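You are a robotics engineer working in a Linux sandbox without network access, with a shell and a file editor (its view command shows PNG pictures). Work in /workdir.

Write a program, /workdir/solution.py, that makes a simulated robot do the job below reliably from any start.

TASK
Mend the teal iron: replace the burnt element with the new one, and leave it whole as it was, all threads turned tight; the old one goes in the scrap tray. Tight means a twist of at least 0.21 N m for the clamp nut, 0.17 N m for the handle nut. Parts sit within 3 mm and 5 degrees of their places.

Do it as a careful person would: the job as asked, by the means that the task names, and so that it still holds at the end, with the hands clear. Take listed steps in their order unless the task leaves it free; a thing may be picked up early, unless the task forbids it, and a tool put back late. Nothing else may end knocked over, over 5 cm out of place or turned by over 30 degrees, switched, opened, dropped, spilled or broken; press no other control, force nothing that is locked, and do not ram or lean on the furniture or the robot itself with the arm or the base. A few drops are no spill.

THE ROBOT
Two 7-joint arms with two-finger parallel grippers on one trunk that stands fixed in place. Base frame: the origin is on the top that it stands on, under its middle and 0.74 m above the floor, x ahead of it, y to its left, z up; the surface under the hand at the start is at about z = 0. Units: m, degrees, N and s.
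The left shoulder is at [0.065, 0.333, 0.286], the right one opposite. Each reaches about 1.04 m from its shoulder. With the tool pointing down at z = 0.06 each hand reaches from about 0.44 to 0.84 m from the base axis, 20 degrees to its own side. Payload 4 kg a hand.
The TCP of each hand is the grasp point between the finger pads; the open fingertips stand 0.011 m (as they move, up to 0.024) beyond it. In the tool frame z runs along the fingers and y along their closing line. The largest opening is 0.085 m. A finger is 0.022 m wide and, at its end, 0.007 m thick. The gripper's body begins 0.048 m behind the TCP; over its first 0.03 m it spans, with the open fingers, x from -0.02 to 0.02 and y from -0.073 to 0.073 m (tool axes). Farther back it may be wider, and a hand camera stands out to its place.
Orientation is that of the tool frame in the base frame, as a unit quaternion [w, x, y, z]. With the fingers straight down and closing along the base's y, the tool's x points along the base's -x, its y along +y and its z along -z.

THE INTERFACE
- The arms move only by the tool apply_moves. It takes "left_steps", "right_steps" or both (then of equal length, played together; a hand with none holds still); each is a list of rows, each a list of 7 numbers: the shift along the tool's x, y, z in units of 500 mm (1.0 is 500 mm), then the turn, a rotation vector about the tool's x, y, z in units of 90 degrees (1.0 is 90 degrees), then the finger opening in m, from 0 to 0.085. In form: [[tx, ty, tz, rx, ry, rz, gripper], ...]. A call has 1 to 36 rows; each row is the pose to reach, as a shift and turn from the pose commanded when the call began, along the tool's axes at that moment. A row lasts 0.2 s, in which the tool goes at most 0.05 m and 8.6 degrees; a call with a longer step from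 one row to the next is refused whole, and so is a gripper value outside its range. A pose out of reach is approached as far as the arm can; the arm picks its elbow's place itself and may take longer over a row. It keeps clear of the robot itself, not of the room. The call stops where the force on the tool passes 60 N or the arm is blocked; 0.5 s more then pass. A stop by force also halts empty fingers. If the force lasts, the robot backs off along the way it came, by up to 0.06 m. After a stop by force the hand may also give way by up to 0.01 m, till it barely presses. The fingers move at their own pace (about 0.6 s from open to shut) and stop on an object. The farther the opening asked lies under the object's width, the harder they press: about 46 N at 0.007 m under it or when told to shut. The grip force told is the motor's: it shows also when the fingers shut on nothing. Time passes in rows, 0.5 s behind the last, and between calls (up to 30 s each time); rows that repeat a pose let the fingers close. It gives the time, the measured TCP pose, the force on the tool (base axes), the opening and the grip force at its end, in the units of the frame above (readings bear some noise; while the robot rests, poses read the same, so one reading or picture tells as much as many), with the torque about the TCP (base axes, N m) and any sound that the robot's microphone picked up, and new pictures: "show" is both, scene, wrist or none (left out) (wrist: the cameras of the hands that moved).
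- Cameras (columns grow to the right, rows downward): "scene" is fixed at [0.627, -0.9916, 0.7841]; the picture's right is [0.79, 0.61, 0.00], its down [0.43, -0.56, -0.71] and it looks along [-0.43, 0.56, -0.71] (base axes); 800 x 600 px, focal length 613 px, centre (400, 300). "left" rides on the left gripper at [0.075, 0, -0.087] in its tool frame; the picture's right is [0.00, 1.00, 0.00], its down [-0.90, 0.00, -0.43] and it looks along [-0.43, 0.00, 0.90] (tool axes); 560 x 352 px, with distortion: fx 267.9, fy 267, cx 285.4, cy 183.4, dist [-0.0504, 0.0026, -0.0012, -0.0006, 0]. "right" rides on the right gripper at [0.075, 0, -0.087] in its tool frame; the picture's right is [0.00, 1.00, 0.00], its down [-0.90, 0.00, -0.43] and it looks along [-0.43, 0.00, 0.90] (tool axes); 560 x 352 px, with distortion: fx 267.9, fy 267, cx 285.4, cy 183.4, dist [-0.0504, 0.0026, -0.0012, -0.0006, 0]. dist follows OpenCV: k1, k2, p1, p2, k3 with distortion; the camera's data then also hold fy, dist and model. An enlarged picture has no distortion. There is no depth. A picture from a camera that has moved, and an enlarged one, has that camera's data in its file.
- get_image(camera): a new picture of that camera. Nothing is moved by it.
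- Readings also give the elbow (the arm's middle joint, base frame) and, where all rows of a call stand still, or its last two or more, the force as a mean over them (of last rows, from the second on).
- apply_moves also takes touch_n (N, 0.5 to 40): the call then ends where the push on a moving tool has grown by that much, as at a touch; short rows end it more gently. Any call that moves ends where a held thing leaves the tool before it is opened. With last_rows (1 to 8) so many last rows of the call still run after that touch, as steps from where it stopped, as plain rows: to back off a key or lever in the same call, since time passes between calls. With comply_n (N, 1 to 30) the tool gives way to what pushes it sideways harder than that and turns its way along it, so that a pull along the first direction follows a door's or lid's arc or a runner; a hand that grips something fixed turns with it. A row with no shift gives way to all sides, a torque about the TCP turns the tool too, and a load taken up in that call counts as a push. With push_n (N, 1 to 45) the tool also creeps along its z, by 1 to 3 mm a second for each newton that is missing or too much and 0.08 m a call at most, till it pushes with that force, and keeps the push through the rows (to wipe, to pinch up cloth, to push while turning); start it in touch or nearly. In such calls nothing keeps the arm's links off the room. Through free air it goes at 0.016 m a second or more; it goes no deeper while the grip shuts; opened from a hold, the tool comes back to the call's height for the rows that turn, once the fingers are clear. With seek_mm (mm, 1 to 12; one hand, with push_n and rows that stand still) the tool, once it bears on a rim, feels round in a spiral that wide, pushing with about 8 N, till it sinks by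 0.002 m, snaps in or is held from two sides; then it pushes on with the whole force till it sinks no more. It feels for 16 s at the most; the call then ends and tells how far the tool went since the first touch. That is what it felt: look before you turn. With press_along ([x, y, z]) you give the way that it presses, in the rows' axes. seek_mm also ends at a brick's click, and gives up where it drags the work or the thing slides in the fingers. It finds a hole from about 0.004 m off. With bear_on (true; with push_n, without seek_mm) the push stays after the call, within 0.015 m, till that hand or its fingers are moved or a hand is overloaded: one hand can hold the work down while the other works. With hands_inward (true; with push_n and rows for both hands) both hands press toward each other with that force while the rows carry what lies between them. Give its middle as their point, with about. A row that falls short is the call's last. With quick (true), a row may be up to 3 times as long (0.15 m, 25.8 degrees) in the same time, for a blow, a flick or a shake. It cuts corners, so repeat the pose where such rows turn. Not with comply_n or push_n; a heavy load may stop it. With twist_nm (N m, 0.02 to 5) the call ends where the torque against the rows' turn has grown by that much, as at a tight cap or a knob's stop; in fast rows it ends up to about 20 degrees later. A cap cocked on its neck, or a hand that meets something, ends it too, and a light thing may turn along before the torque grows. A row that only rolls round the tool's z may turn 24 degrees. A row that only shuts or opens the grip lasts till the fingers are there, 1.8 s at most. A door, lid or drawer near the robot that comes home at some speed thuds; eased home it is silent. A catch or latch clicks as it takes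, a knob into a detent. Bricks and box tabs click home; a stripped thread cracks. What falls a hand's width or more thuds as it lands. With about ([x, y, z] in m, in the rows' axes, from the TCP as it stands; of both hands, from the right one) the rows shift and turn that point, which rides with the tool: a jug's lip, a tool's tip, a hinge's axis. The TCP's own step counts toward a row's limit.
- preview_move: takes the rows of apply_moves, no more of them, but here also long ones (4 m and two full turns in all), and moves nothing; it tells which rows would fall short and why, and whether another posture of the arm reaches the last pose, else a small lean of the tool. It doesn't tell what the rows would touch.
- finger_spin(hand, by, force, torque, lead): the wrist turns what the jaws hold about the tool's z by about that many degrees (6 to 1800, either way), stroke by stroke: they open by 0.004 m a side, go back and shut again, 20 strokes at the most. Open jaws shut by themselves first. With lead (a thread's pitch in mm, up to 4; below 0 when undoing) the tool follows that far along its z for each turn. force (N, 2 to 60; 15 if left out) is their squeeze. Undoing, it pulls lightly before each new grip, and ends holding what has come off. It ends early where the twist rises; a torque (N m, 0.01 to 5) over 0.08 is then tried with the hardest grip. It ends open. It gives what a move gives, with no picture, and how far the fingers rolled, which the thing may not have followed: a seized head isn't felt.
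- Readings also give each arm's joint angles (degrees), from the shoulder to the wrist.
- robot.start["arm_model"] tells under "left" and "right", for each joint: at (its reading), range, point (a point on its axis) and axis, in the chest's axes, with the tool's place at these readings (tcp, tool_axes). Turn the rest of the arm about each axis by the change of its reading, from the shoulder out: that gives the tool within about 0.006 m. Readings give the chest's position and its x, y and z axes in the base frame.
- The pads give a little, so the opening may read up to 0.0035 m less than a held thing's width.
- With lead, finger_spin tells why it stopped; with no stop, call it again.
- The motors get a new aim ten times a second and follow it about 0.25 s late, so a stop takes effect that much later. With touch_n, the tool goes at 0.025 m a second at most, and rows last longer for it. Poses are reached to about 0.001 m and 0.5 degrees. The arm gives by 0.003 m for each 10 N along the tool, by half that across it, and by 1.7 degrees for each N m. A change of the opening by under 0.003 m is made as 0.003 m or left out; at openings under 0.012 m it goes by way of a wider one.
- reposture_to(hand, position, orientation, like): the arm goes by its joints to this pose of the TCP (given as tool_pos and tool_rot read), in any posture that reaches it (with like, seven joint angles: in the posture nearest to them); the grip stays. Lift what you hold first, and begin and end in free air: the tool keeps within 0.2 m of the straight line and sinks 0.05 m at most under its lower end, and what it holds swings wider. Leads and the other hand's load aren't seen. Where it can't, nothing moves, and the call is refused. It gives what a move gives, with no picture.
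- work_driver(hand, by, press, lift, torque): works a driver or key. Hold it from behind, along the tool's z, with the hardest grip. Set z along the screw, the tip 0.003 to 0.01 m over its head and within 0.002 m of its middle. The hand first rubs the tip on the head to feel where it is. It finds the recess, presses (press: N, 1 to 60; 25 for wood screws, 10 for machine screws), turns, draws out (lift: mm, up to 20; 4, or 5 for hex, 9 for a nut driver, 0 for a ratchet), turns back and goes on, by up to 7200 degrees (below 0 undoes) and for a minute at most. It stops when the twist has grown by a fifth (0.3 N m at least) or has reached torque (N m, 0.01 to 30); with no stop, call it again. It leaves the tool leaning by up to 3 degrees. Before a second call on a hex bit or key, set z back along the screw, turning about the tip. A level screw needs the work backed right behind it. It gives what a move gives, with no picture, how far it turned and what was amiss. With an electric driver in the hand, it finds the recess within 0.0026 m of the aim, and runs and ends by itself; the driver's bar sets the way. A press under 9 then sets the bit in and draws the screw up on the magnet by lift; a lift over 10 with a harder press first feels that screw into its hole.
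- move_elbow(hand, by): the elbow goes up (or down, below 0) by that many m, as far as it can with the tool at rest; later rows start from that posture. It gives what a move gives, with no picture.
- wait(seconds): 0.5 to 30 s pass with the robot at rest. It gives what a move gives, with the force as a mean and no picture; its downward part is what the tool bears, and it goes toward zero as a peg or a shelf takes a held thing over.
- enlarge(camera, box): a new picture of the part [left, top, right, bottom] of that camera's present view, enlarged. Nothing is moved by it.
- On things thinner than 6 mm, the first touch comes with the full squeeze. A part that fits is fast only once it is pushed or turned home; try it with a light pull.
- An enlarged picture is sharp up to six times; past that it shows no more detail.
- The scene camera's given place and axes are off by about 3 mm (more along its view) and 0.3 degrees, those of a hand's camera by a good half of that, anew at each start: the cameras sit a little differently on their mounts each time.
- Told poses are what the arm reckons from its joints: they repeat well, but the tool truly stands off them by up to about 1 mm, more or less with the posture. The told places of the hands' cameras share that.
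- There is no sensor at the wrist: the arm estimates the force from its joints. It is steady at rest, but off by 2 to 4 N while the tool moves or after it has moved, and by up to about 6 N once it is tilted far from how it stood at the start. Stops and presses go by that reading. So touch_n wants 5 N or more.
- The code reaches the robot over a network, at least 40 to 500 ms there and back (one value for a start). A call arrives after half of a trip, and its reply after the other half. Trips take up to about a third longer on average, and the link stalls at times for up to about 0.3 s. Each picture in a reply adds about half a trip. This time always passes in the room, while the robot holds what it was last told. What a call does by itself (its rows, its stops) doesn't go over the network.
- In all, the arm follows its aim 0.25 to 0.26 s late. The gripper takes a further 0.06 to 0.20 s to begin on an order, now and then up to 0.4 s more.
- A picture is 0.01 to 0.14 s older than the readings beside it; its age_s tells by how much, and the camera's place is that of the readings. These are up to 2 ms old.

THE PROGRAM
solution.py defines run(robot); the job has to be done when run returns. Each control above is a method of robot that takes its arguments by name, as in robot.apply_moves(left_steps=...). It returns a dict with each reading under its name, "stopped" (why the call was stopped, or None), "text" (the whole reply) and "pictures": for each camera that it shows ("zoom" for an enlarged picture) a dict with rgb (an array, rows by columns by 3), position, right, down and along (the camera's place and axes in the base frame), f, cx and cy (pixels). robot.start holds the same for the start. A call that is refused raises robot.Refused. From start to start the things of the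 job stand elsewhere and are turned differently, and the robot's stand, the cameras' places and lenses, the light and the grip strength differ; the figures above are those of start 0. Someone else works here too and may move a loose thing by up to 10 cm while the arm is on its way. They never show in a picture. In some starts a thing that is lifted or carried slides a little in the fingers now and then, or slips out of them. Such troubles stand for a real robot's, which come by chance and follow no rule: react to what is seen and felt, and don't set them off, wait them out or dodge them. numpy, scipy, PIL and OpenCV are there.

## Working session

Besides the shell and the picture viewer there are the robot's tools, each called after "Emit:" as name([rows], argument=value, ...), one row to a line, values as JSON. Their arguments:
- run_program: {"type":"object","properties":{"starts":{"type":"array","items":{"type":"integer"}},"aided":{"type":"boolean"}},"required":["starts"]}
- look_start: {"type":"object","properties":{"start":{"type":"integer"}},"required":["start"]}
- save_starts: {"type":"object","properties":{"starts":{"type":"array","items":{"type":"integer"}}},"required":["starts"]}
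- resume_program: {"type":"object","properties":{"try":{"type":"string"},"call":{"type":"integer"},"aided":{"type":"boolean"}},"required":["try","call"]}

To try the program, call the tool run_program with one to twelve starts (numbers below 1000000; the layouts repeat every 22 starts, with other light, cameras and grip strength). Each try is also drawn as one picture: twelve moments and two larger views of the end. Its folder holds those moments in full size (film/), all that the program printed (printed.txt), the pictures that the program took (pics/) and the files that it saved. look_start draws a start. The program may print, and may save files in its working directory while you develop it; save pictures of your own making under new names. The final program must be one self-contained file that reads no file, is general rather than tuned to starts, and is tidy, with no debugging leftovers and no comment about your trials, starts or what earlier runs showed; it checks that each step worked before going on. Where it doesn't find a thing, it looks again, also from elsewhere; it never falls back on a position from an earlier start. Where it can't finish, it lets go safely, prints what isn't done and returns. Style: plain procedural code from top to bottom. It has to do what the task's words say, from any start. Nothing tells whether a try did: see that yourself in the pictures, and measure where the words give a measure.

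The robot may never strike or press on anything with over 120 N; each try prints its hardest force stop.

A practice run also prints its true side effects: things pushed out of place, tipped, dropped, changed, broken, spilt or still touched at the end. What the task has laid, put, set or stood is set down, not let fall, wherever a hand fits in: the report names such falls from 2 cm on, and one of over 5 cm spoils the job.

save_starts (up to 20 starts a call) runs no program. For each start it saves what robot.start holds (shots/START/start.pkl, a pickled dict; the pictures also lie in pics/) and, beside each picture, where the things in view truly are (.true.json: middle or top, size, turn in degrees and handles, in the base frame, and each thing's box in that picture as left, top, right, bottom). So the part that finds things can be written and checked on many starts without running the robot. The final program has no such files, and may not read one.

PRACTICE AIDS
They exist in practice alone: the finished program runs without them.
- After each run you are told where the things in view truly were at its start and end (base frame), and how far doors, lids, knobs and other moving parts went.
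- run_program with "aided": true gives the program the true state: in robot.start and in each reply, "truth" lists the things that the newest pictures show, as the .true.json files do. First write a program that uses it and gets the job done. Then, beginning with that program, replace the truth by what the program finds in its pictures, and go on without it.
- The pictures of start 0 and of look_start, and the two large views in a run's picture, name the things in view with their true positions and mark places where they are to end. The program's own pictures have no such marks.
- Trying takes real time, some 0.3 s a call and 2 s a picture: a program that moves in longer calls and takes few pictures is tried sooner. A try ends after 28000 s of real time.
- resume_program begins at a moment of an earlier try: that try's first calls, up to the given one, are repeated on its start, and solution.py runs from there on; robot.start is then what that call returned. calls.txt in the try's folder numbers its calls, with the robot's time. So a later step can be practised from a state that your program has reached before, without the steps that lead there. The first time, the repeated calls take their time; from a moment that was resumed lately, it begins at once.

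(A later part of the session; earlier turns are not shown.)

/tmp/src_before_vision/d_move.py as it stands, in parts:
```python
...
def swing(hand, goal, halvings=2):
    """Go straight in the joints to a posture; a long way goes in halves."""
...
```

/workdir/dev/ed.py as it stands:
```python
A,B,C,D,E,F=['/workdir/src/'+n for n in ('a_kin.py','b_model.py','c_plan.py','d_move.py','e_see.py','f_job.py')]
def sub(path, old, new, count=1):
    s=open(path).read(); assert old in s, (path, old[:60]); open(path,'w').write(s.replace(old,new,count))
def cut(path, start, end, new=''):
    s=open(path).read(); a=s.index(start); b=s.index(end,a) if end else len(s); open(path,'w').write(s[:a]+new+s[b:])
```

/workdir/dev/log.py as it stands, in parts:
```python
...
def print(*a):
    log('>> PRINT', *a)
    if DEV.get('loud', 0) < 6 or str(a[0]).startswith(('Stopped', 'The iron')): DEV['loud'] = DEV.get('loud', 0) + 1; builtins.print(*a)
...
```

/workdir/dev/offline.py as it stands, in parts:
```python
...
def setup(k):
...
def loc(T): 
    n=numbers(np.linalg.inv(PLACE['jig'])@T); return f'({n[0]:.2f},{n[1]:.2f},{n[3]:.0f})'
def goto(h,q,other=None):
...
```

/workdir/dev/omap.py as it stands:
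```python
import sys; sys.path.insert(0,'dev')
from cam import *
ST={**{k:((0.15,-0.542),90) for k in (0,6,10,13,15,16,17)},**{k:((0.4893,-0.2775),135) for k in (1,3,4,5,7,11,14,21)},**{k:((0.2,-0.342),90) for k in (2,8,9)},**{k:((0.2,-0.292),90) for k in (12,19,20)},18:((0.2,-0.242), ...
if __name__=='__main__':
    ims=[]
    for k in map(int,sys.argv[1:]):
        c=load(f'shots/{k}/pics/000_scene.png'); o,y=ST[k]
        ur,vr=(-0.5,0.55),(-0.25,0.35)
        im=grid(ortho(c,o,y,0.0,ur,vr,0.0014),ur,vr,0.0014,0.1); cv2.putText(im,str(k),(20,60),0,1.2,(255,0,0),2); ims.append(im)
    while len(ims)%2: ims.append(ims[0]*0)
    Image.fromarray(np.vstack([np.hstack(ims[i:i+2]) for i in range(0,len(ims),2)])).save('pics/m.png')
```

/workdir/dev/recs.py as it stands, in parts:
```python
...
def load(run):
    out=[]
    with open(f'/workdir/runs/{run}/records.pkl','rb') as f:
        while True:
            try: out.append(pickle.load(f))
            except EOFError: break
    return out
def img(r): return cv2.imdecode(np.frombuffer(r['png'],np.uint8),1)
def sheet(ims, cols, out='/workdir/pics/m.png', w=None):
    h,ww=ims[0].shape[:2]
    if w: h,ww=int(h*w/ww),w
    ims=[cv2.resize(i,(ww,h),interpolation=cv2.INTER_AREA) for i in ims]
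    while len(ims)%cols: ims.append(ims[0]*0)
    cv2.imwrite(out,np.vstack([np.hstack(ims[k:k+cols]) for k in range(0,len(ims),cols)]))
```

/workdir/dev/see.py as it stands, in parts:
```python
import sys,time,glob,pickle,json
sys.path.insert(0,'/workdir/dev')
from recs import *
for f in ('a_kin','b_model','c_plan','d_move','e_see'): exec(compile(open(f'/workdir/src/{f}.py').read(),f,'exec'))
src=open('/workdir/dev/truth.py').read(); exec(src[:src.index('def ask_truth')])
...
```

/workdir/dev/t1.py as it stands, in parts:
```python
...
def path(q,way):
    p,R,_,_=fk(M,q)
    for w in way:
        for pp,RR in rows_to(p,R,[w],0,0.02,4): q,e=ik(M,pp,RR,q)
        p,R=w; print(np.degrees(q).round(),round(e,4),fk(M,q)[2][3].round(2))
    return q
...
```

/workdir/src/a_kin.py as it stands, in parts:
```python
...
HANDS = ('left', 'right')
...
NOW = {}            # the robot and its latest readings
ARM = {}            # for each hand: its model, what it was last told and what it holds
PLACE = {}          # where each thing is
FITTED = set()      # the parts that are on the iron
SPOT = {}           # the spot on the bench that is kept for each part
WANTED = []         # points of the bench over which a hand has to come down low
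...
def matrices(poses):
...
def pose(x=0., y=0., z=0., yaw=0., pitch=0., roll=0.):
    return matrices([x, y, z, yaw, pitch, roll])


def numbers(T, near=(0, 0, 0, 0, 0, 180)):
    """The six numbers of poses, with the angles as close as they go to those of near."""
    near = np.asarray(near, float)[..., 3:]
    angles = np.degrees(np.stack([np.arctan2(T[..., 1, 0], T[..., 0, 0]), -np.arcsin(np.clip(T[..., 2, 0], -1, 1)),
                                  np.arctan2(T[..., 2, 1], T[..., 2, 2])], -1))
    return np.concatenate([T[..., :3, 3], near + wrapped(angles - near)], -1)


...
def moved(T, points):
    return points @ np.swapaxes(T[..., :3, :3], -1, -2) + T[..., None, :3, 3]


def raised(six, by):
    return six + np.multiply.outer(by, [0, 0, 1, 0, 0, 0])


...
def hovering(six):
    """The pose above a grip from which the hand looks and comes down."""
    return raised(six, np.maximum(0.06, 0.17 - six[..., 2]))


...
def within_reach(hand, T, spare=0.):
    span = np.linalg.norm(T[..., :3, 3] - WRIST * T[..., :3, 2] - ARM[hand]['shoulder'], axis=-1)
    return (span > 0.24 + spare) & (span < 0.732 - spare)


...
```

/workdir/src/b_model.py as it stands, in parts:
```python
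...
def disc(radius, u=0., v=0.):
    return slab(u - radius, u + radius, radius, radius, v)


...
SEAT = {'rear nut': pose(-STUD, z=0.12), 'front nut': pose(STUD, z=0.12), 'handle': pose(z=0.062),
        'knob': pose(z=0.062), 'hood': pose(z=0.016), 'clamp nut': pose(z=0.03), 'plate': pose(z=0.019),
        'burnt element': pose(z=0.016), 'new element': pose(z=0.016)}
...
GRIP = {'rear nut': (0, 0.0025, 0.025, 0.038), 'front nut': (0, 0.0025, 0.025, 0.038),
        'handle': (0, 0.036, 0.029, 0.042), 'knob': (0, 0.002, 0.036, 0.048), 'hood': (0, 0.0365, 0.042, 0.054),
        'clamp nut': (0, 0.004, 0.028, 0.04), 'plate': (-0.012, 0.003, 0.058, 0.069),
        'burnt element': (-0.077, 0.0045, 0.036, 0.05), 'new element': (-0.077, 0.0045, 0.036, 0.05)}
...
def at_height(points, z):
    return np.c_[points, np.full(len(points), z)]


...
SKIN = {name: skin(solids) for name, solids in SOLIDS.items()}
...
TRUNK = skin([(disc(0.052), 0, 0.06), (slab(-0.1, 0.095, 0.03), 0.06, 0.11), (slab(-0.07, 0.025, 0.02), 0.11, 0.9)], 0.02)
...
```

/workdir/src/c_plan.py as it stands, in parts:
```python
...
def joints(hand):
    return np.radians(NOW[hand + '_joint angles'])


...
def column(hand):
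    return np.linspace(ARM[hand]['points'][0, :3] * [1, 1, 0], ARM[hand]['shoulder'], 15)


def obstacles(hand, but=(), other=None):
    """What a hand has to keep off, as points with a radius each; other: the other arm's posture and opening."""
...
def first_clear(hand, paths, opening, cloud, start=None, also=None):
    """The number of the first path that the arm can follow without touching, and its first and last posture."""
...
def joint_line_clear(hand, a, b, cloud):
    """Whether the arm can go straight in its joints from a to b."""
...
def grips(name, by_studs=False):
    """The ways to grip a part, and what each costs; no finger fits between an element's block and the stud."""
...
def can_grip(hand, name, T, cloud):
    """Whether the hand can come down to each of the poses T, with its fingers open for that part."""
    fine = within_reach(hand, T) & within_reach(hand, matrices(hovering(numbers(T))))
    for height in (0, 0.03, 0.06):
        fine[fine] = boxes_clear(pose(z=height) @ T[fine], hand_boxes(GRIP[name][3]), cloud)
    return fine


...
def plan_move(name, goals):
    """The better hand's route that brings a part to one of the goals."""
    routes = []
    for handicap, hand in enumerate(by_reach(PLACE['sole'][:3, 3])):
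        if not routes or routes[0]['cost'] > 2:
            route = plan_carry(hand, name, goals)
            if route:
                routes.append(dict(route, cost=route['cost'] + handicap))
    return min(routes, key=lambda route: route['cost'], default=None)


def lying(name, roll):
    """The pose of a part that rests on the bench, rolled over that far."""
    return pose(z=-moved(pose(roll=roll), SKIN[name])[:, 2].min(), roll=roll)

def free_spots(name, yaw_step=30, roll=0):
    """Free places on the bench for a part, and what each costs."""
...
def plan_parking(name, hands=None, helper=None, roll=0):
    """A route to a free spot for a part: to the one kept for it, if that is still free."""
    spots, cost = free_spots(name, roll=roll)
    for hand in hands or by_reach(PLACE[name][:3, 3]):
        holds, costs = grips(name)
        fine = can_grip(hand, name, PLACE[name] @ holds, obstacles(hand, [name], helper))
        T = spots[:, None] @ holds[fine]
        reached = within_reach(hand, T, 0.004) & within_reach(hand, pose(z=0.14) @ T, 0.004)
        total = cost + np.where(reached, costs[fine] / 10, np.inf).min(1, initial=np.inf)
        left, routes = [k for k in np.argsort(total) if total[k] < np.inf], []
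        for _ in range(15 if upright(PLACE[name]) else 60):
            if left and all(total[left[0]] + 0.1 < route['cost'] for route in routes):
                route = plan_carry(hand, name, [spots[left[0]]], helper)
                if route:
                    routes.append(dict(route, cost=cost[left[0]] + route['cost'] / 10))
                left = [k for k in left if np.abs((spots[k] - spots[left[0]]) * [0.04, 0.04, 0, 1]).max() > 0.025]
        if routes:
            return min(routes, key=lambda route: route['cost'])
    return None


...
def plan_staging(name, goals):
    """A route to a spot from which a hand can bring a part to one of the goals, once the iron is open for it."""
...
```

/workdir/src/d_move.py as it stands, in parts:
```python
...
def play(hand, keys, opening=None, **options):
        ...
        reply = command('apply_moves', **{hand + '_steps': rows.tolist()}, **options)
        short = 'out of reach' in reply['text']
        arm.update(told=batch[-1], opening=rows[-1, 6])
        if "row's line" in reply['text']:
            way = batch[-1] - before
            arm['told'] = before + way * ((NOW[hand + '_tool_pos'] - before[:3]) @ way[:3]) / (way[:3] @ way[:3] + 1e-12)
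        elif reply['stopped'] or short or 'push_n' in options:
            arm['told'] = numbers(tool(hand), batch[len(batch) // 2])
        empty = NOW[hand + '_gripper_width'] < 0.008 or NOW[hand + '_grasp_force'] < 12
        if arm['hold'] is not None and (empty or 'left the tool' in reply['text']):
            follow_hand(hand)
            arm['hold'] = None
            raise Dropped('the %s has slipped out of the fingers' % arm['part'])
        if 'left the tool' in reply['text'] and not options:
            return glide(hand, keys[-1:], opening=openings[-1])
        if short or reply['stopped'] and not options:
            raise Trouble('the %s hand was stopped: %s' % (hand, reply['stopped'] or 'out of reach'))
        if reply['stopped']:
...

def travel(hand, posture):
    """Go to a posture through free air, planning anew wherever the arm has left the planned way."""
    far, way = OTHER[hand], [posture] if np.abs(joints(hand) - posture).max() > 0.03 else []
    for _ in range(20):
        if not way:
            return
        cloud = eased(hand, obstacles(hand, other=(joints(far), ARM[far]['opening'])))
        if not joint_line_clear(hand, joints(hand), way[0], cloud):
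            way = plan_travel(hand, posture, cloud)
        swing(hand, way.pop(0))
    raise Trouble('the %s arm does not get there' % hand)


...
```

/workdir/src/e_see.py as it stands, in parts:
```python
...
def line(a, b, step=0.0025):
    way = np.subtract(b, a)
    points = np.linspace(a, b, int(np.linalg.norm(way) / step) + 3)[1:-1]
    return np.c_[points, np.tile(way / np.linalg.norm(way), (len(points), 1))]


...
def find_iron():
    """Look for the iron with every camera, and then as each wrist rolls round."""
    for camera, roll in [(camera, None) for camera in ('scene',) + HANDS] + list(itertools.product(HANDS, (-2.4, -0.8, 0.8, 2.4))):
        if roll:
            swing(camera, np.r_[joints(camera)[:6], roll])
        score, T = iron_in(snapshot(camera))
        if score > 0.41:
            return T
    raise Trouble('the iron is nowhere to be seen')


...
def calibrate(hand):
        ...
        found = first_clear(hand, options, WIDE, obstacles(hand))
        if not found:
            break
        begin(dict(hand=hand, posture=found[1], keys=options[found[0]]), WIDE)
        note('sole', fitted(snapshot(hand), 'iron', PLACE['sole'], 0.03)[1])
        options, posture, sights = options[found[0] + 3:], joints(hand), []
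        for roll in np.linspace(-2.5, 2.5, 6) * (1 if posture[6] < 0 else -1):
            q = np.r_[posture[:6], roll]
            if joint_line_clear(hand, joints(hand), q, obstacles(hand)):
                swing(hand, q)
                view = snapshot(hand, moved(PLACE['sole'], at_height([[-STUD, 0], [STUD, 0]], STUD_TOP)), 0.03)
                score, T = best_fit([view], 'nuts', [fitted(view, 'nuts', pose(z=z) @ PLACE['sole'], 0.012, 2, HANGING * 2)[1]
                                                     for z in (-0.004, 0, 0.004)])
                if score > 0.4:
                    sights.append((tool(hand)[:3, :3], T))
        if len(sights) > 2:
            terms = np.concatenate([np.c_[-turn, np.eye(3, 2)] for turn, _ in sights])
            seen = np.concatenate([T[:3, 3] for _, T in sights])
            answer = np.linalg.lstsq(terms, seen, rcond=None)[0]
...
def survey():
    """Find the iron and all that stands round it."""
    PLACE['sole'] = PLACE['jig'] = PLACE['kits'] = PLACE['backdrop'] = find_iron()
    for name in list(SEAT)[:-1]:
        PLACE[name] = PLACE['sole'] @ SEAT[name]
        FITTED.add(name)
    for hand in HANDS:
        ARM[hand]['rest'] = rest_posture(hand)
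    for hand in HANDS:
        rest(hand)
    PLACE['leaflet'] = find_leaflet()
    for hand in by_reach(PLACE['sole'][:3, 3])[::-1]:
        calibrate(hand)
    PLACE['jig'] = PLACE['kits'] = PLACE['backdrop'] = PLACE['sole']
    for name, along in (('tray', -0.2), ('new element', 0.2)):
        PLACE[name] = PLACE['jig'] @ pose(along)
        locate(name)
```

```bash
cd /workdir/runs; tail -22 036_start44/log.txt | cut -c1-240; echo; grep "@@\|##\|->" 036_start46/log.txt | cut -c1-240; echo; grep -B6 -A6 "PRINT the right" 036_start45/log.txt | cut -c1-240
```

```text
@@ find_iron sole #1 9s  scores [0.58] [ 0.1461 -0.542   0.     90.2607  0.      0.    ]  err [-3.9 -1.   0. ] yaw 0.3 tilt 0
2 [17] l repos0 {'like': [20.0, 0.0, 0.0, 55.0, 0.0, 100.0, 0.0]} p[0.4238, 0.1959, 0.6071] a[-20.1, -25.0, 180.1] F[1.7, -0.7, -2.5] T0.01 w0.0851 q[24, 0, 4, 55, 0, 100, 0]  
3 [22] r repos0 {'like': [20.0, 0.0, 0.0, 55.0, 0.0, 100.0, 0.0]} p[0.4242, -0.1953, 0.6068] a[19.9, -25.2, 180.1] F[1.1, -0.9, -2.2] T-0.05 w0.0851 q[14, 0, -7, 55, 0, 100, 0]  
@@ find_leaflet leaflet #2 2s  scores [0.68] [-0.1695 -0.5528  0.     98.5476  0.      0.    ]  
5 [31] l repos0 {'like': [9.0, -17.0, -1.0, 34.0, -6.0, 96.0, -18.0]} p[0.3018, 0.2484, 0.8677] a[26.8, -59.9, 140.8] F[0.5, -0.3, 2.9] T-0.01 w0.0851 q[9, -17, -1, 34, -6, 96, -19]  
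6 [37] l repos0 {'like': [51.0, 54.0, 4.0, 32.0, -20.0, 47.0, -122.0]} p[0.5829, -0.3839, 0.3495] a[67.4, 37.7, 145.6] F[2.4, -0.1, -0.4] T-0.28 w0.0851 q[51, 54, 4, 32, -19, 47, -122]  
7 [39] l repos0 {'like': [76.0, 59.0, -0.0, 40.0, -24.0, 53.0, -136.0]} p[0.1635, -0.4924, 0.2042] a[70.3, 36.1, 180.0] F[3.1, -1.1, -3.2] T-0.3 w0.0851 q[75, 59, -1, 40, -23, 53, -136]  
8 [40] l apply1  p[0.1637, -0.492, 0.2049] a[70.3, 36.1, 180.0] F[2.9, -0.8, -2.2] T-0.24 w0.0851 q[75, 59, -1, 40, -23, 52, -136]  
10 [42] l repos0 {'like': [75.0, 59.0, -1.0, 40.0, -23.0, 53.0, -143.0]} p[0.1637, -0.492, 0.2049] a[78.6, 36.0, 184.8] F[3.5, -2.2, -0.1] T-0.63 w0.0851 q[76, 59, 0, 40, -24, 52, -143]  
12 [46] l repos0 {'like': [75.0, 59.0, -1.0, 40.0, -23.0, 53.0, -86.0]} p[0.1631, -0.4917, 0.2044] a[14.0, 22.3, 150.8] F[3.5, -1.0, 1.3] T-0.26 w0.0851 q[75, 59, -1, 40, -23, 53, -86]  
14 [50] l repos0 {'like': [75.0, 59.0, -1.0, 40.0, -23.0, 53.0, -29.0]} p[0.1633, -0.4918, 0.2046] a[-34.1, -10.2, 145.2] F[1.9, -2.2, -0.8] T-0.33 w0.0851 q[75, 59, -2, 40, -22, 52, -29]  
16 [54] l repos0 {'like': [75.0, 59.0, -1.0, 40.0, -23.0, 53.0, 29.0]} p[0.1637, -0.4919, 0.204] a[-91.1, -34.4, 169.2] F[3.2, 0.5, 0.8] T-0.36 w0.0851 q[75, 59, -3, 40, -21, 53, 27]  
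18 [58] l repos0 {'like': [75.0, 59.0, -1.0, 40.0, -23.0, 53.0, 86.0]} p[0.1639, -0.4917, 0.2041] a[-158.0, -26.1, 206.1] F[2.3, 0.0, 0.7] T-0.1 w0.0851 q[74, 59, -5, 40, -19, 52, 84]  
REFUSED reposture_to it found no way there; nothing moved
20 [62] l repos0 {'like': [75.0, 59.0, -3.0, 40.0, -21.0, 52.0, 114.0]} p[0.164, -0.4916, 0.2037] a[176.2, -11.3, 214.4] F[1.0, 0.5, 1.1] T-0.2 w0.0851 q[74, 59, -6, 40, -19, 52, 112]  
REFUSED reposture_to it found no way there; nothing moved
REFUSED reposture_to it found no way there; nothing moved
>> PRINT Stopped, as the left arm finds no way: it found no way there; nothing moved. Not done: take the rear nut off; take the front nut off; take the handle off; take the knob off; take the hood off; take the clamp nut off; take the plate
## [62] free_hands

@@ find_iron sole #1 8s  scores [0.57] [ 0.1895 -0.3514  0.     89.9668  0.      0.    ]  err [-10.5 -10.4   0. ] yaw -0.0 tilt 0
@@ find_leaflet leaflet #2 1s  scores [0.53] [-0.1674 -0.3869  0.     79.7904  0.      0.    ]  
@@ calibrate sole #6 3s None scores [0.56, 0.55, 0.56, 0.56, 0.54, 0.54, 0.54, 0.54, 0.65, 0.65, 0.65, 0.65] [ 0.1993 -0.3412  0.     89.9115  0.      0.    ] moved 14.2 err [-0.7 -0.2  0. ] yaw -0.1 tilt 0 [-2.1579 -0.6177  1.6832]
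@@ calibrate sole #12 5s None scores [0.63, 0.62, 0.44, 0.63, 0.59, 0.56, 0.37, 0.59, 0.59, 0.58, 0.44, 0.59] [ 0.2    -0.3419  0.     90.1423  0.      0.    ] moved 1.1 err [-0.1 -0.9  0. ] yaw 0.1 tilt 0 [ 0.2085 -0.0855 -3.4423]
@@ locate tray #15 6s None scores [0.88, 0.88, 0.81, 0.81, 0.83, 0.83] [ 0.2231 -0.5697  0.     28.8027  0.      0.    ] moved 95.6 err [ 0.1 -0.7  0. ] yaw -0.2 tilt None
@@ locate new element #18 8s None scores [0.77, 0.77, 0.77, 0.77, 0.77, 0.77, 0.33, 0.33, 0.73, 0.75, 0.73, 0.75] [  0.1796  -0.092    0.     160.5322   0.       0.    ] moved 97.1 err [-0.8 -0.2 -0.5] yaw 0.5 tilt 0
## [124] keep_spots
## [124] free_hands

183 [547] l apply6  p[0.4573, -0.2448, 0.0908] a[134.2, 45.1, 179.8] F[-1.9, -0.3, -0.5] T-0.01 w0.0243 q[57, 48, -4, 99, 131, 16, 40]  
184 [549] l apply6 {'touch_n': 6} p[0.4575, -0.2448, 0.0863] a[134.3, 45.5, 180.0] F[-1.1, -1.8, -0.3] T0.06 w0.0243 q[56, 48, -6, 99, 133, 18, 39] row 6 (left hand): TOUCH 
185 [551] l apply5 {'push_n': 45, 'bear_on': True} p[0.458, -0.2468, 0.0861] a[134.7, 46.9, 180.3] F[-10.8, 9.9, 36.3] T0.45 w0.0262 q[54, 49, -9, 100, 135, 21, 38]  
## [551] approach knob
186 [552] r repos0 {'like': [7.0, 26.0, 0.0, 101.0, 0.0, 54.0, -53.0]} p[0.3952, -0.5237, 0.6071] a[-29.8, -25.2, 179.7] F[0.5, -0.5, 0.3] T0.03 w0.0419 q[-20, 0, 10, 55, 0, 100, 0] ft hand): the held thing left the tool 
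187 [554] l apply7  p[0.4141, -0.1974, 0.1226] a[133.7, 43.1, 179.4] F[-1.9, -1.4, -2.6] T0.11 w0.0253 q[58, 39, -5, 109, 128, 17, 42]  
>> PRINT the right arm was stopped: stopped (left hand): the held thing left the tool; the commanded pose is now the measured one
## [554] free_hands
188 [556] l apply5  p[0.415, -0.1998, 0.1819] a[133.7, 43.3, 179.6] F[-1.0, -2.1, -1.1] T0.07 w0.0253 q[76, 33, 21, 107, 109, 0, 55]  
189 [564] l repos0 {'like': [-10.0, 0.0, 0.0, 55.0, 0.0, 100.0, 0.0]} p[0.4419, 0.3957, 0.6067] a[10.2, -24.9, 179.8] F[1.0, -2.5, 0.0] T0.1 w0.0253 q[0, 0, 10, 55, 0, 100, 0]  
190 [566] r repos0 {'like': [8.0, 17.0, 0.0, 90.0, 7.0, 64.0, -40.0]} p[0.5303, -0.3008, 0.2867] a[-30.1, -10.6, 180.0] F[0.2, 1.0, -1.0] T-0.01 w0.0419 q[8, 17, 0, 90, 7, 64, -40]  
191 [568] r apply1  p[0.5304, -0.301, 0.2868] a[-30.2, -10.6, 180.0] F[0.3, 0.9, -1.1] T-0.01 w0.0851 q[8, 17, 0, 90, 7, 64, -40]  
@@ locate knob #35 2s None scores [0.0, 0.0, 0.0, 0.0, 0.0, 0.07, 0.64] [  0.4901  -0.2777   0.0625 134.2223   0.       0.    ] moved 0.8 err [ 1.1 -0.7  0.5] yaw 0.0 tilt 0
```

```bash
cd /workdir/runs; grep "@@" 036_start47/log.txt | sed -E 's/\[ *-?[0-9.]+ +-?[0-9.]+ +-?[0-9.]+ +-?[0-9.]+ +-?[0-9.]+ +-?[0-9.]+ *\]//' | cut -c1-190
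```

```text
@@ find_iron sole #1 8s  scores [0.55]   err [-10.9  -4.5  -0. ] yaw 0.3 tilt 0
@@ find_leaflet leaflet #2 1s  scores [0.75]   
@@ calibrate sole #9 4s None scores [0.75, 0.75, 0.6, 0.75, 0.54, 0.54, 0.4, 0.54, 0.53, 0.52, 0.43, 0.53]  moved 11.8 err [ 0.   0.1 -0. ] yaw 0.2 tilt 0 [-1.532   2.067  -2.1453]
@@ calibrate sole #16 4s None scores [0.65, 0.65, 0.48, 0.65, 0.71, 0.71, 0.69, 0.71, 0.67, 0.67, 0.43, 0.67]  moved 1.5 err [-1.  -0.8 -0. ] yaw -0.0 tilt 0 [ 1.2736  0.3058 -1.9882]
@@ locate tray #19 6s None scores [0.85, 0.85, 0.78, 0.78, 0.81, 0.8]  moved 118.4 err [-1.  -1.9  0. ] yaw 0.6 tilt None
@@ locate new element #22 8s None scores [0.75, 0.75, 0.09, 0.09, 0.75, 0.75, 0.09, 0.11, 0.72, 0.73, 0.72, 0.73]  moved 218.3 err [-0.9  0.7 -0.5] yaw -0.1 tilt 0
@@ sighted rear nut #23 0s True scores [0.66]  moved 0.5 err [-0.4 -0.1 -0. ] yaw 0.0 tilt 0
@@ sighted rear nut #24 0s True scores [0.57]  moved 1.4 err [-1.8 -0.5  0.3] yaw 0.0 tilt 0
@@ check_hold rear nut #24 0s False scores []  moved 122.8 err [-0.6  0.1 -0.1] yaw 0.0 tilt 0
@@ sighted rear nut #25 0s True scores [0.66]  moved 0.6 err [-1.4 -0.8  0. ] yaw 0.0 tilt 0
@@ sighted front nut #26 0s True scores [0.7]  moved 1.5 err [-0.3 -0.3 -0. ] yaw 0.0 tilt 0
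@@ sighted front nut #27 0s True scores [0.64]  moved 1.3 err [-0.5  0.2  0.3] yaw 0.0 tilt 0
@@ check_hold front nut #27 0s False scores []  moved 152.8 err [-0.5 -0.5  0.6] yaw 0.0 tilt 0
@@ sighted front nut #28 0s True scores [0.68]  moved 0.7 err [-1.2 -0.1  0. ] yaw 0.0 tilt 0
@@ sighted handle #29 0s True scores [0.66]  moved 2.1 err [-1.2 -1.   0. ] yaw -0.3 tilt 0 sole err [-0.8 -0.   0. ] yaw -0.3 tilt 0
@@ check_hold handle #30 1s False scores [0.72, 0.72, 0.73, 0.73, 0.73]  moved 162.0 err [-1.  -0.2 -0.6] yaw 0.1 tilt 0
@@ sighted handle #31 0s True scores [0.79]  moved 0.8 err [-1.  -0.8  0. ] yaw 0.0 tilt 0
@@ sighted knob #32 0s True scores [0.57]  moved 1.2 err [-1.5 -0.   0. ] yaw 0.0 tilt 0
@@ check_hold knob #32 0s False scores []  moved 216.0 err [-1.2  0.3  1. ] yaw 0.0 tilt 0
@@ sighted knob #33 0s True scores [0.68]  moved 0.9 err [-0.6  0.2 -0. ] yaw 0.0 tilt 0
@@ sighted hood #34 0s True scores [0.55]  moved 0.8 err [-0.9 -2.  -0. ] yaw 0.3 tilt 0 sole err [-0.8  0.1 -0. ] yaw 0.3 tilt 0
@@ check_hold hood #35 1s False scores [0.67, 0.67, 0.65, 0.67, 0.67]  moved 320.3 err [-1.4  0.8 -0.8] yaw 0.0 tilt 0
@@ sighted hood #36 0s True scores [0.73]  moved 1.8 err [-1.  -0.1 -0. ] yaw 0.1 tilt 0
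@@ sighted clamp nut #37 0s True scores [0.78]  moved 0.4 err [-1.4  0.5  0.5] yaw 0.0 tilt 0
@@ sighted clamp nut #38 0s True scores [0.7]  moved 0.7 err [-0.6 -0.2  0.4] yaw 0.0 tilt 0
@@ check_hold clamp nut #38 0s False scores []  moved 211.7 err [-1.5 -0.4  0.6] yaw 0.0 tilt 0
@@ sighted clamp nut #39 0s True scores [0.75]  moved 0.8 err [-1.   0.3 -0.5] yaw 0.0 tilt 0
@@ sighted plate #40 1s True scores [0.68]  moved 1.2 err [-1.4  0.9 -0.5] yaw -0.3 tilt 0 sole err [-0.7  0.3 -0. ] yaw -0.3 tilt 0
@@ element_clings burnt element #41 1s False scores [0.74, 0.53]  moved 0.0 err [-0.7  0.2 -0.5] yaw 0.7 tilt 0
@@ check_hold plate #42 2s False scores [0.68, 0.68, 0.68, 0.68, 0.68]  moved 175.1 err [-1.3  0.6 -0.4] yaw -0.4 tilt 0
@@ sighted plate #43 0s True scores [0.73]  moved 1.7 err [-1.1 -0.3 -0.5] yaw -0.4 tilt 0
@@ sighted burnt element #44 0s True scores [0.65]  moved 0.3 err [-0.9  1.3 -0.5] yaw 0.6 tilt 0 sole err [-0.9  0.3 -0. ] yaw -0.4 tilt 0
@@ check_hold burnt element #45 2s False scores [0.5, 0.68, 0.68, 0.68, 0.69]  moved 340.2 err [-0.3  0.9  1.2] yaw -0.4 tilt 0
@@ sighted tray #46 0s True scores [0.73]  moved 3.2 err [0.6 0.8 0. ] yaw 0.4 tilt None
@@ sighted burnt element #47 0s True scores [0.61]  moved 1.6 err [-1.5 -0.4 -0.5] yaw -0.3 tilt 0
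@@ sighted sole #48 0s True scores [0.71]  moved 0.4 err [-1.3  0.4 -0. ] yaw -0.5 tilt 0
@@ sighted new element #49 0s True scores [0.75]  moved 1.6 err [-0.8 -0.9 -0.5] yaw -0.2 tilt 0
@@ check_hold new element #50 2s False scores [0.63, 0.62, 0.62, 0.63, 0.58]  moved 426.2 err [-1.  -0.1  1.3] yaw 0.0 tilt 0
@@ sighted sole #51 0s True scores [0.67]  moved 1.2 err [-1.4  0.9  0. ] yaw 0.3 tilt 0
@@ sighted plate #52 0s True scores [0.71]  moved 0.3 err [-1.4 -0.2 -0.5] yaw -0.4 tilt 0
@@ check_hold plate #53 2s False scores [0.73, 0.73, 0.72, 0.73, 0.73]  moved 204.6 err [-1.3 -0.   0.1] yaw 0.2 tilt 0
@@ sighted sole #54 1s True scores [0.61]  moved 0.9 err [-0.7  0.4  0. ] yaw 0.1 tilt 0
@@ sighted clamp nut #55 0s True scores [0.73]  moved 0.9 err [-1.8  0.1 -0.5] yaw 0.0 tilt 0
@@ check_hold clamp nut #55 0s False scores []  moved 226.8 err [-1.6  0.9  0.5] yaw 0.0 tilt 0
@@ sighted clamp nut #56 0s True scores [0.69]  moved 0.9 err [-1.8  0.1  0. ] yaw 0.0 tilt 0
@@ sighted sole #57 0s True scores [0.62]  moved 0.9 err [-1.5 -0.7  0. ] yaw 0.2 tilt 0
@@ sighted hood #58 0s True scores [0.69]  moved 1.0 err [-1.4 -1.1 -0. ] yaw 0.1 tilt 0
@@ check_hold hood #59 2s False scores [0.69, 0.69, 0.69, 0.69, 0.7]  moved 326.2 err [-0.1 -0.4  0.2] yaw -0.2 tilt 0
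@@ sighted sole #60 0s True scores [0.5]  moved 0.5 err [-0.2 -1.1  0. ] yaw 0.3 tilt 0
@@ sighted knob #61 0s True scores [0.63]  moved 0.6 err [-1.2  0.1 -0. ] yaw 0.0 tilt 0
@@ check_hold knob #61 0s False scores []  moved 235.3 err [-2.2  1.8 -0.5] yaw 0.0 tilt 0
@@ check_hold knob #61 0s False scores []  moved 0.0 err [-1.7  1.6  0.1] yaw 0.0 tilt 0
@@ sighted sole #62 0s True scores [0.58]  moved 0.7 err [-0.4 -0.5  0. ] yaw 0.3 tilt 0
@@ sighted handle #63 0s True scores [0.8]  moved 0.3 err [-0.8 -1.  -0. ] yaw -0.0 tilt 0
@@ check_hold handle #64 1s False scores [0.68, 0.68, 0.66, 0.68, 0.66]  moved 203.8 err [-1.  -1.2 -1.5] yaw 0.5 tilt 1
@@ sighted sole #65 0s True scores [0.55]  moved 1.7 err [-1.1 -1.5 -0. ] yaw 0.9 tilt 0
@@ sighted front nut #66 0s True scores [0.72]  moved 0.5 err [-1.6 -0.5  0. ] yaw 0.0 tilt 0
@@ check_hold front nut #66 0s False scores []  moved 217.3 err [-0.5  0.4 -1.1] yaw 0.0 tilt 1
@@ check_hold front nut #66 0s False scores []  moved 0.0 err [-0.7  0.1 -0.8] yaw 0.0 tilt 1
@@ sighted front nut #67 0s True scores [0.67]  moved 0.9 err [-1.2 -0.  -0. ] yaw 0.0 tilt 0
@@ sighted sole #68 0s True scores [0.67]  moved 1.1 err [-0.9 -0.9 -0. ] yaw 0.3 tilt 0
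@@ sighted rear nut #69 0s True scores [0.7]  moved 0.1 err [-1.3 -0.7  0. ] yaw 0.0 tilt 0
@@ check_hold rear nut #69 0s False scores []  moved 198.4 err [-0.4  0.5  0.4] yaw 0.0 tilt 1
@@ check_hold rear nut #69 0s False scores []  moved 0.0 err [-0.8  1.2  0.4] yaw 0.0 tilt 1
@@ sighted rear nut #70 0s True scores [0.57]  moved 0.3 err [-1.7 -0.3 -0. ] yaw 0.0 tilt 0
```

```bash
cd /workdir/dev && cat > st.py <<'E'
import re,sys,time,json,pickle
sys.path.insert(0,'/workdir/dev')
for f in ('a_kin','b_model','c_plan','d_move','e_see','f_job'): exec(compile(open(f'/workdir/src/{f}.py').read(),f,'exec'))
np.set_printoptions(precision=3,suppress=True,linewidth=200)
def states(run):
    out=[]
    with open(f'/workdir/runs/{run}/states.pkl','rb') as f:
        while True:
            try: out.append(pickle.load(f))
            except EOFError: return out
def restore(s):
    for k in ('PLACE','FITTED','SPOT','ARM','NOW'): globals()[k].clear(); globals()[k].update(s[k])
    WANTED[:]=s['WANTED']
def loc(T): 
    n=numbers(np.linalg.inv(PLACE['jig'])@T); return f'({n[0]:.2f},{n[1]:.2f},{n[3]:.0f})'
def draw(out='/workdir/pics/m.png',extra=(),label=''):
    im=np.full((380,560,3),255,np.uint8); J=np.linalg.inv(PLACE['jig'])
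    def dots(P,c):
        for u,v,z in moved(J,P):
            if z<0.3: cv2.circle(im,(int(280+u*620),int(250-v*620)),1,c,-1)
    for n,T in PLACE.items(): dots(moved(T,SKIN[n]),(0,0,0) if n in('kits','backdrop','leaflet') else (0,0,255) if n=='tray' else (0,160,0) if 'element' in n else (150,150,150))
    for n,T in SPOT.items(): dots(moved(T,SKIN[n]),(255,0,0))
    dots(TRUNK,(200,0,200))
    for P in extra: dots(P,(0,140,255))
    for h in HANDS: dots(at_height(disc(0.046,*column(h)[0,:2]),0),(200,0,200))
    cv2.line(im,(0,int(250+0.18*620)),(560,int(250+0.18*620)),(0,0,0)); cv2.putText(im,str(label),(10,30),0,1,(0,0,255),2)
    if out: cv2.imwrite(out,im)
    return im
E
cat > z.py <<'E'
from st import *
restore(states('036_start46')[-1])
sp,c=free_spots('hood'); print(len(sp),sorted(c)[:5])
draw(extra=[sp[:,:3,3]])
for h in HANDS: print(h,np.degrees(ARM[h]['rest']))
E
python z.py; cat /tmp/off2.txt; grep -h "^2 " /tmp/o1.txt | cut -c1-400
```

```text
934 [np.float64(-0.37504902432036064), np.float64(-0.3738750305026859), np.float64(-0.36827495343395183), np.float64(-0.3680169452539348), np.float64(-0.36797312890440426)]
left [ -0.   0.   0.  55.   0. 100.   0.]
right [-80.   0.   0.  55.   0. 100.   0.]
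spots 51s [rear  r l-9 s140] rear nu:l l-14 t45 z0.15(-0.05,-0.15,45) [front l l-0 s140] front n:l l-0 t-45 z0.15(0.17,0.01,-45) handle:l l-0 t0 z0.15(0.03,-0.11,0) <hold r (-0.05,0.00,-180) l-45 o0.024> knob:l l24 t0 z0.15(0.18,0.06,0) hood:l* l-0 t0 z0.15(0.23,-0.14,0) [clamp l l-0 s100] clamp n:l l-0 t0 z0.15(0.33,-0.07,0) plate:l l5 t0 z0.15b(0.19,0.14,0) burnt e:r l-24 t-61 z0.15(-0.23,-0.02,-61) new ele:r l20 t-70 z0.15 plate:l l-0 t0 z0.15b clamp n:l l-0 t0 z0.09b [clamp l l-0 s100] hood:l l-0 t0 z0.15 knob:l* l-0 t0 z0.15 handle:l l-0 t0 z0.15 front n:l l-0 t0 z0.15 [front l l-0 s140] rear nu:r l-6 t0 z0.15 [rear  r l-4 s120]2 68s spots 51s <hold r (-0.05,0.00,-180) l-45 o0.024> knob:l l24 t0 z0.15(0.18,0.06,0) burnt e:r l-24 t-61 z0.15(-0.23,-0.02,-61) new ele:r l20 t-70 z0.15
```

View /workdir/pics/m.png

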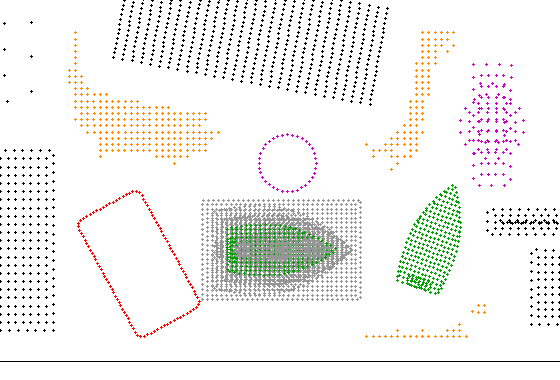

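```bash
cd /workdir/dev && cat > z.py <<'E'
from st import *
restore(states('036_start46')[-1])
print(len(WANTED), [loc(PLACE[n]) for n in ('new element','tray','leaflet')])
for n in list(SEAT)[:4]: PLACE.pop(n)
_pc=plan_carry
def plan_carry(hand,name,goals,*a,**k):
    t=time.time(); r=_pc(hand,name,goals,*a,**k); print(hand,loc(goals[0]),bool(r),'%.1f'%(time.time()-t),end=' | '); return r
r=plan_parking('hood'); print(r and loc(r['goal']))
sp,c=free_spots('hood'); 
print([loc(s) for s in sp if (np.linalg.inv(PLACE['jig'])@s)[1,3]<-0.05])
E
python z.py
```

```text
184 ['(0.25,0.02,70)', '(-0.23,-0.02,-61)', '(-0.04,0.37,-10)']
None
['(0.14,-0.14,-180)', '(0.15,-0.14,-180)', '(0.16,-0.14,-180)', '(0.17,-0.14,-180)', '(0.18,-0.14,-180)', '(0.19,-0.14,0)', '(0.19,-0.14,-180)', '(0.19,-0.13,-180)', '(0.20,-0.14,0)', '(0.20,-0.14,-180)', '(0.21,-0.14,0)', '(0.21,-0.14,-180)', '(0.22,-0.14,0)', '(0.22,-0.14,-180)', '(0.23,-0.14,0)', '(0.23,-0.14,-180)', '(0.23,-0.13,0)', '(0.24,-0.14,0)', '(0.24,-0.14,-180)', '(0.25,-0.14,0)', '(0.25,-0.14,-180)', '(0.26,-0.14,0)', '(0.26,-0.14,-180)', '(0.27,-0.14,0)', '(0.27,-0.14,-180)', '(0.27,-0.13,-180)', '(0.28,-0.14,0)', '(0.28,-0.14,-180)', '(0.28,-0.13,-180)', '(0.28,-0.13,-150)', '(0.29,-0.14,0)', '(0.29,-0.14,-180)', '(0.29,-0.13,-180)', '(0.29,-0.13,-150)', '(0.29,-0.12,-150)', '(0.30,-0.14,0)', '(0.31,-0.10,60)', '(0.32,-0.10,60)', '(0.32,-0.09,60)', '(0.33,-0.10,60)', '(0.33,-0.09,60)', '(0.33,-0.09,90)']
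```

```bash
cd /workdir/dev && cat > z.py <<'E'
from st import *
restore(states('036_start46')[-1])
print(list(PLACE), FITTED)
for n in list(SEAT)[:4]: PLACE.pop(n)
holds,c=grips('hood')
for h in HANDS:
    T=PLACE['hood']@holds
    print(h,within_reach(h,T).sum(),within_reach(h,matrices(hovering(numbers(T)))).sum(),can_grip(h,'hood',T,obstacles(h,['hood'])).sum())
    for n in PLACE:
        if n!='hood':
            k=can_grip(h,'hood',T,obstacles(h,['hood',n])).sum()
            if k: print('  without',n,k)
print(PLACE['hood'],PLACE['sole'])
E
python z.py
```

```text
['sole', 'jig', 'kits', 'backdrop', 'leaflet', 'tray', 'new element', 'hood', 'clamp nut', 'plate', 'burnt element', 'rear nut', 'front nut', 'handle', 'knob'] {'clamp nut', 'hood', 'front nut', 'burnt element', 'handle', 'rear nut', 'plate', 'knob'}
left 36 30 20
  without sole 26
  without jig 20
  without kits 20
  without backdrop 20
  without leaflet 20
  without tray 20
  without new element 20
  without clamp nut 20
  without plate 20
  without burnt element 20
right 0 38 0
[[-0.002 -1.     0.     0.2  ]
 [ 1.    -0.002  0.    -0.342]
 [ 0.     0.     1.     0.016]
 [ 0.     0.     0.     1.   ]] [[-0.002 -1.     0.     0.2  ]
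 [ 1.    -0.002  0.    -0.342]
 [ 0.     0.     1.     0.   ]
 [ 0.     0.     0.     1.   ]]
```

```bash
cd /workdir/dev && cat > z.py <<'E'
exec(open('st.py').read())
restore(states('036_start46')[-1])
for n in list(SEAT)[:4]: PLACE.pop(n)
_pc=plan_carry
def plan_carry(hand,name,goals,*a,**k):
    t=time.time(); r=_pc(hand,name,goals,*a,**k); print(hand,loc(goals[0]),bool(r),'%.1f'%(time.time()-t),end=' | '); return r
r=plan_parking('hood'); print(r and loc(r['goal']))
for u,v,y in ((0.2,-0.14,0),(0.23,-0.14,0),(0.26,-0.14,0),(0.23,-0.14,180)): plan_carry('left','hood',[PLACE['jig']@pose(u,v,0,y)])
E
python z.py
```

```text
left (0.18,0.15,0) False 1.6 | left (0.18,0.18,30) False 1.4 | left (0.21,0.18,60) False 1.2 | left (0.18,0.13,-90) False 3.4 | left (0.21,0.15,60) False 0.9 | left (0.15,0.16,150) False 0.9 | left (0.17,0.16,-150) False 1.6 | left (0.21,0.17,-90) False 2.2 | left (0.21,0.21,60) False 1.1 | left (0.22,0.20,-90) False 2.7 | left (0.22,0.24,90) False 3.0 | left (0.22,0.23,-90) False 3.3 | left (0.23,0.26,-90) False 1.0 | left (0.22,0.27,90) False 0.0 | left (0.24,0.29,-90) False 0.0 | None
left (0.20,-0.14,0) True 0.1 | left (0.23,-0.14,0) True 0.1 | left (0.26,-0.14,0) True 0.1 | left (0.23,-0.14,-180) True 0.1 | 
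```

```bash
cd /workdir && cat > /tmp/e5.py <<'E'
import sys; sys.path.insert(0,'/workdir/dev')
from ed import *
cut(C,"        left, routes = [k for k in np.argsort(total)","        if routes:\n            return min(routes",'''        routes = []
        for _ in range(40):
            if total.min(initial=np.inf) + 0.1 >= min((route['cost'] for route in routes), default=np.inf):
                break
            k = np.argmin(total)
            route = plan_carry(hand, name, [spots[k]], helper)
            if route:
                routes.append(dict(route, cost=cost[k] + route['cost'] / 10))
            else:
                total += 0.06 * (np.linalg.norm((spots - spots[k])[:, :2, 3], axis=1) < 0.06)
            total[np.abs((spots - spots[k]) * [0.04, 0.04, 0, 1]).max((1, 2)) < 0.025] = np.inf
''')
sub(D,'''        empty = NOW[hand + '_gripper_width'] < 0.008 or NOW[hand + '_grasp_force'] < 12
        if arm['hold'] is not None and (empty or 'left the tool' in reply['text']):''','''        empty = NOW[hand + '_gripper_width'] < 0.008 or NOW[hand + '_grasp_force'] < 12
        if arm['hold'] is not None and (empty or '(%s hand): the held thing left' % hand in reply['text']):''')
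sub(E,'''            if joint_line_clear(hand, joints(hand), q, obstacles(hand)):
                swing(hand, q)
''','''            if joint_line_clear(hand, joints(hand), q, obstacles(hand)) and rolled(hand, roll):
''')
sub(E,'''        if roll:
            swing(camera, np.r_[joints(camera)[:6], roll])
''','''        if roll:
            rolled(camera, roll)
''')
sub(D,'''def travel(hand''','''def rolled(hand, angle):
    """Turn the last joint alone, if the robot lets it; tell whether it did."""
    try:
        swing(hand, np.r_[joints(hand)[:6], angle], 0)
    except Trouble:
        return False
    return True


def travel(hand''')
E
python /tmp/e5.py; cd dev; python offline.py 18 2>&1 | tail -3; cat /tmp/off18.txt; cp /tmp/plan18.png ../pics/m.png
```

```text
18 37s spots 19s <hold r (-0.05,0.00,0) l55 o0.024> burnt e:r l44 t104 z0.15b(-0.25,-0.03,104) NO DIRECT new element (0.29,0.01,93)
spots 19s [rear  l l-0 s140] rear nu:l l-0 t0 z0.16(0.17,0.02,0) [front l l-0 s140] front n:l l-0 t-45 z0.16(0.19,0.06,-45) handle:l l-0 t0 z0.16(0.00,-0.13,0) <hold r (-0.05,0.00,0) l55 o0.024> knob:l l-14 t0 z0.10(-0.11,-0.12,0) hood:l l-0 t0 z0.16(0.23,-0.14,0) [clamp l l-0 s120] clamp n:l l-0 t0 z0.10b(0.19,-0.03,0) plate:l l-0 t0 z0.16b(0.09,0.15,0) burnt e:r l44 t104 z0.15b(-0.25,-0.03,104) NO DIRECT new element (0.29,0.01,93) plate:l l-0 t0 z0.16b clamp n:l l-0 t0 z0.10b [clamp l l-0 s120] hood:l l-0 t0 z0.16 knob:l l6 t0 z0.10 handle:l l-0 t0 z0.16 front n:l l-0 t0 z0.16 [front l l-0 s140] rear nu:l l-0 t0 z0.16 [rear  l l-0 s140]
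```

View /workdir/pics/m.png

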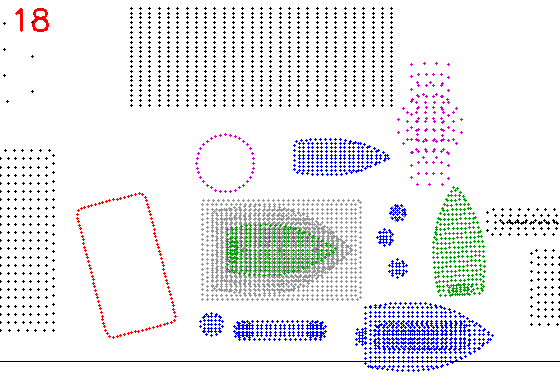

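```bash
cd /workdir/dev && cat > z.py <<'E'
exec(open('offline.py').read().split("if __name__")[0])
setup(18); name='new element'; goal=PLACE['sole']@SEAT[name]
for n in list(SEAT)[:8]: PLACE.pop(n)
holds,c=grips(name,True); leans=[12, 18, 24, 30, 37, 44, 52, 0, -13, -26]
lab=[(s,l) for s in (0,180) for l in leans]
for h in HANDS:
    cloud=obstacles(h,[name])
    for what,P in (('iron',goal),('start',PLACE[name])):
        ok=can_grip(h,name,P@holds,cloud)
        res=[]
        for k in np.flatnonzero(ok):
            a=numbers(P@holds[k]); res.append((lab[k],bool(first_clear(h,[[hovering(a),a,raised(a,0.135 if what=='iron' else 0.15)]],GRIP[name][3],cloud))))
        print(h,what,res)
_pc=plan_carry
def plan_carry(hand,name,goals,*a,**k):
    t=time.time(); r=_pc(hand,name,goals,*a,**k); print(hand[0],loc(PLACE[name]),loc(goals[0]),bool(r),end=' | '); return r
r=plan_staging(name,[goal]); print(r and loc(r['goal']))
E
python z.py
```

```text
left iron []
left start [((0, 12), True), ((0, 18), True), ((0, 24), True), ((0, 30), True), ((0, 37), True), ((0, 44), True), ((0, 52), True), ((0, 0), True), ((0, -13), True), ((0, -26), True), ((180, 12), True), ((180, 18), True), ((180, 24), True), ((180, 30), True), ((180, 37), True), ((180, 44), True), ((180, 0), True), ((180, -13), True), ((180, -26), True)]
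right iron [((0, 44), True), ((0, 52), True), ((180, 44), True), ((180, 52), True)]
right start [((0, 12), True), ((0, 18), True), ((0, 24), True), ((0, 30), True), ((0, 37), True), ((0, 44), True), ((0, 52), True), ((0, 0), True), ((0, -13), True), ((0, -26), True), ((180, 12), True), ((180, 18), True), ((180, 24), True), ((180, 30), True), ((180, 37), True), ((180, 44), True), ((180, 0), True), ((180, -13), True), ((180, -26), True)]Traceback (most recent call last):
  File "/workdir/dev/z.py", line 17, in <module>
    r=plan_staging(name,[goal]); print(r and loc(r['goal']))
  File "c_plan", line 369, in plan_staging
  File "c_plan", line 356, in without
KeyError: 'rear nut'
```

```bash
cd /workdir/dev && cat > z.py <<'E'
exec(open('offline.py').read().split("if __name__")[0])
setup(18); name='new element'; goal=PLACE['sole']@SEAT[name]
_pc=plan_carry
def plan_carry(hand,name,goals,*a,**k):
    t=time.time(); r=_pc(hand,name,goals,*a,**k)
    if hand=='right' or loc(goals[0])!='(0.00,0.00,0)': print(hand[0],loc(PLACE[name]),loc(goals[0]),bool(r),end=' | ')
    return r
r=plan_staging(name,[goal]); print(r and loc(r['goal']))
plan_carry=_pc
for n in list(SEAT)[:8]: PLACE.pop(n)
sp,c=free_spots(name,20); print(len(sp)); ok=[]
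for k in np.random.default_rng(0).permutation(len(sp))[:150]:
    PLACE[name]=sp[k]
    if plan_carry('right',name,[goal]): ok.append(loc(sp[k]))
print(ok)
E
python z.py
```

```text
r (0.01,-0.15,0) (0.00,0.00,0) True | l (0.29,0.01,93) (0.01,-0.15,0) True | r (0.29,0.01,93) (0.01,-0.15,0) True | (0.01,-0.15,0)
4508
['(0.19,-0.02,80)', '(0.19,-0.12,40)', '(0.11,-0.14,-160)', '(0.23,-0.08,100)', '(0.02,-0.15,-180)', '(0.25,-0.11,100)', '(0.23,-0.15,0)', '(0.30,-0.11,80)', '(0.27,-0.15,0)', '(0.17,-0.13,0)', '(0.00,-0.15,-20)', '(0.01,-0.13,20)', '(0.04,-0.13,0)', '(0.26,-0.06,60)', '(0.21,-0.04,80)', '(0.27,-0.10,40)', '(0.25,-0.03,40)', '(0.25,-0.09,60)', '(0.25,-0.11,0)', '(0.24,-0.10,100)', '(0.25,0.00,100)', '(0.25,-0.02,40)', '(0.32,-0.09,40)', '(-0.01,-0.14,20)', '(0.31,-0.10,80)', '(0.22,0.01,140)', '(0.20,-0.14,20)', '(0.30,-0.11,20)', '(0.19,-0.01,80)', '(0.13,-0.14,160)', '(0.27,-0.08,100)', '(0.31,-0.09,20)', '(-0.02,-0.15,-20)', '(0.23,-0.07,80)', '(0.20,-0.02,80)', '(0.14,-0.14,-140)', '(0.13,-0.13,20)', '(0.26,0.02,40)', '(0.13,-0.13,-160)', '(0.26,-0.03,80)', '(0.13,-0.14,-160)', '(0.18,-0.14,20)', '(0.26,-0.15,0)', '(0.16,-0.13,0)', '(0.19,-0.03,100)', '(0.19,0.04,100)', '(0.30,-0.14,20)', '(0.04,-0.14,0)']
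```

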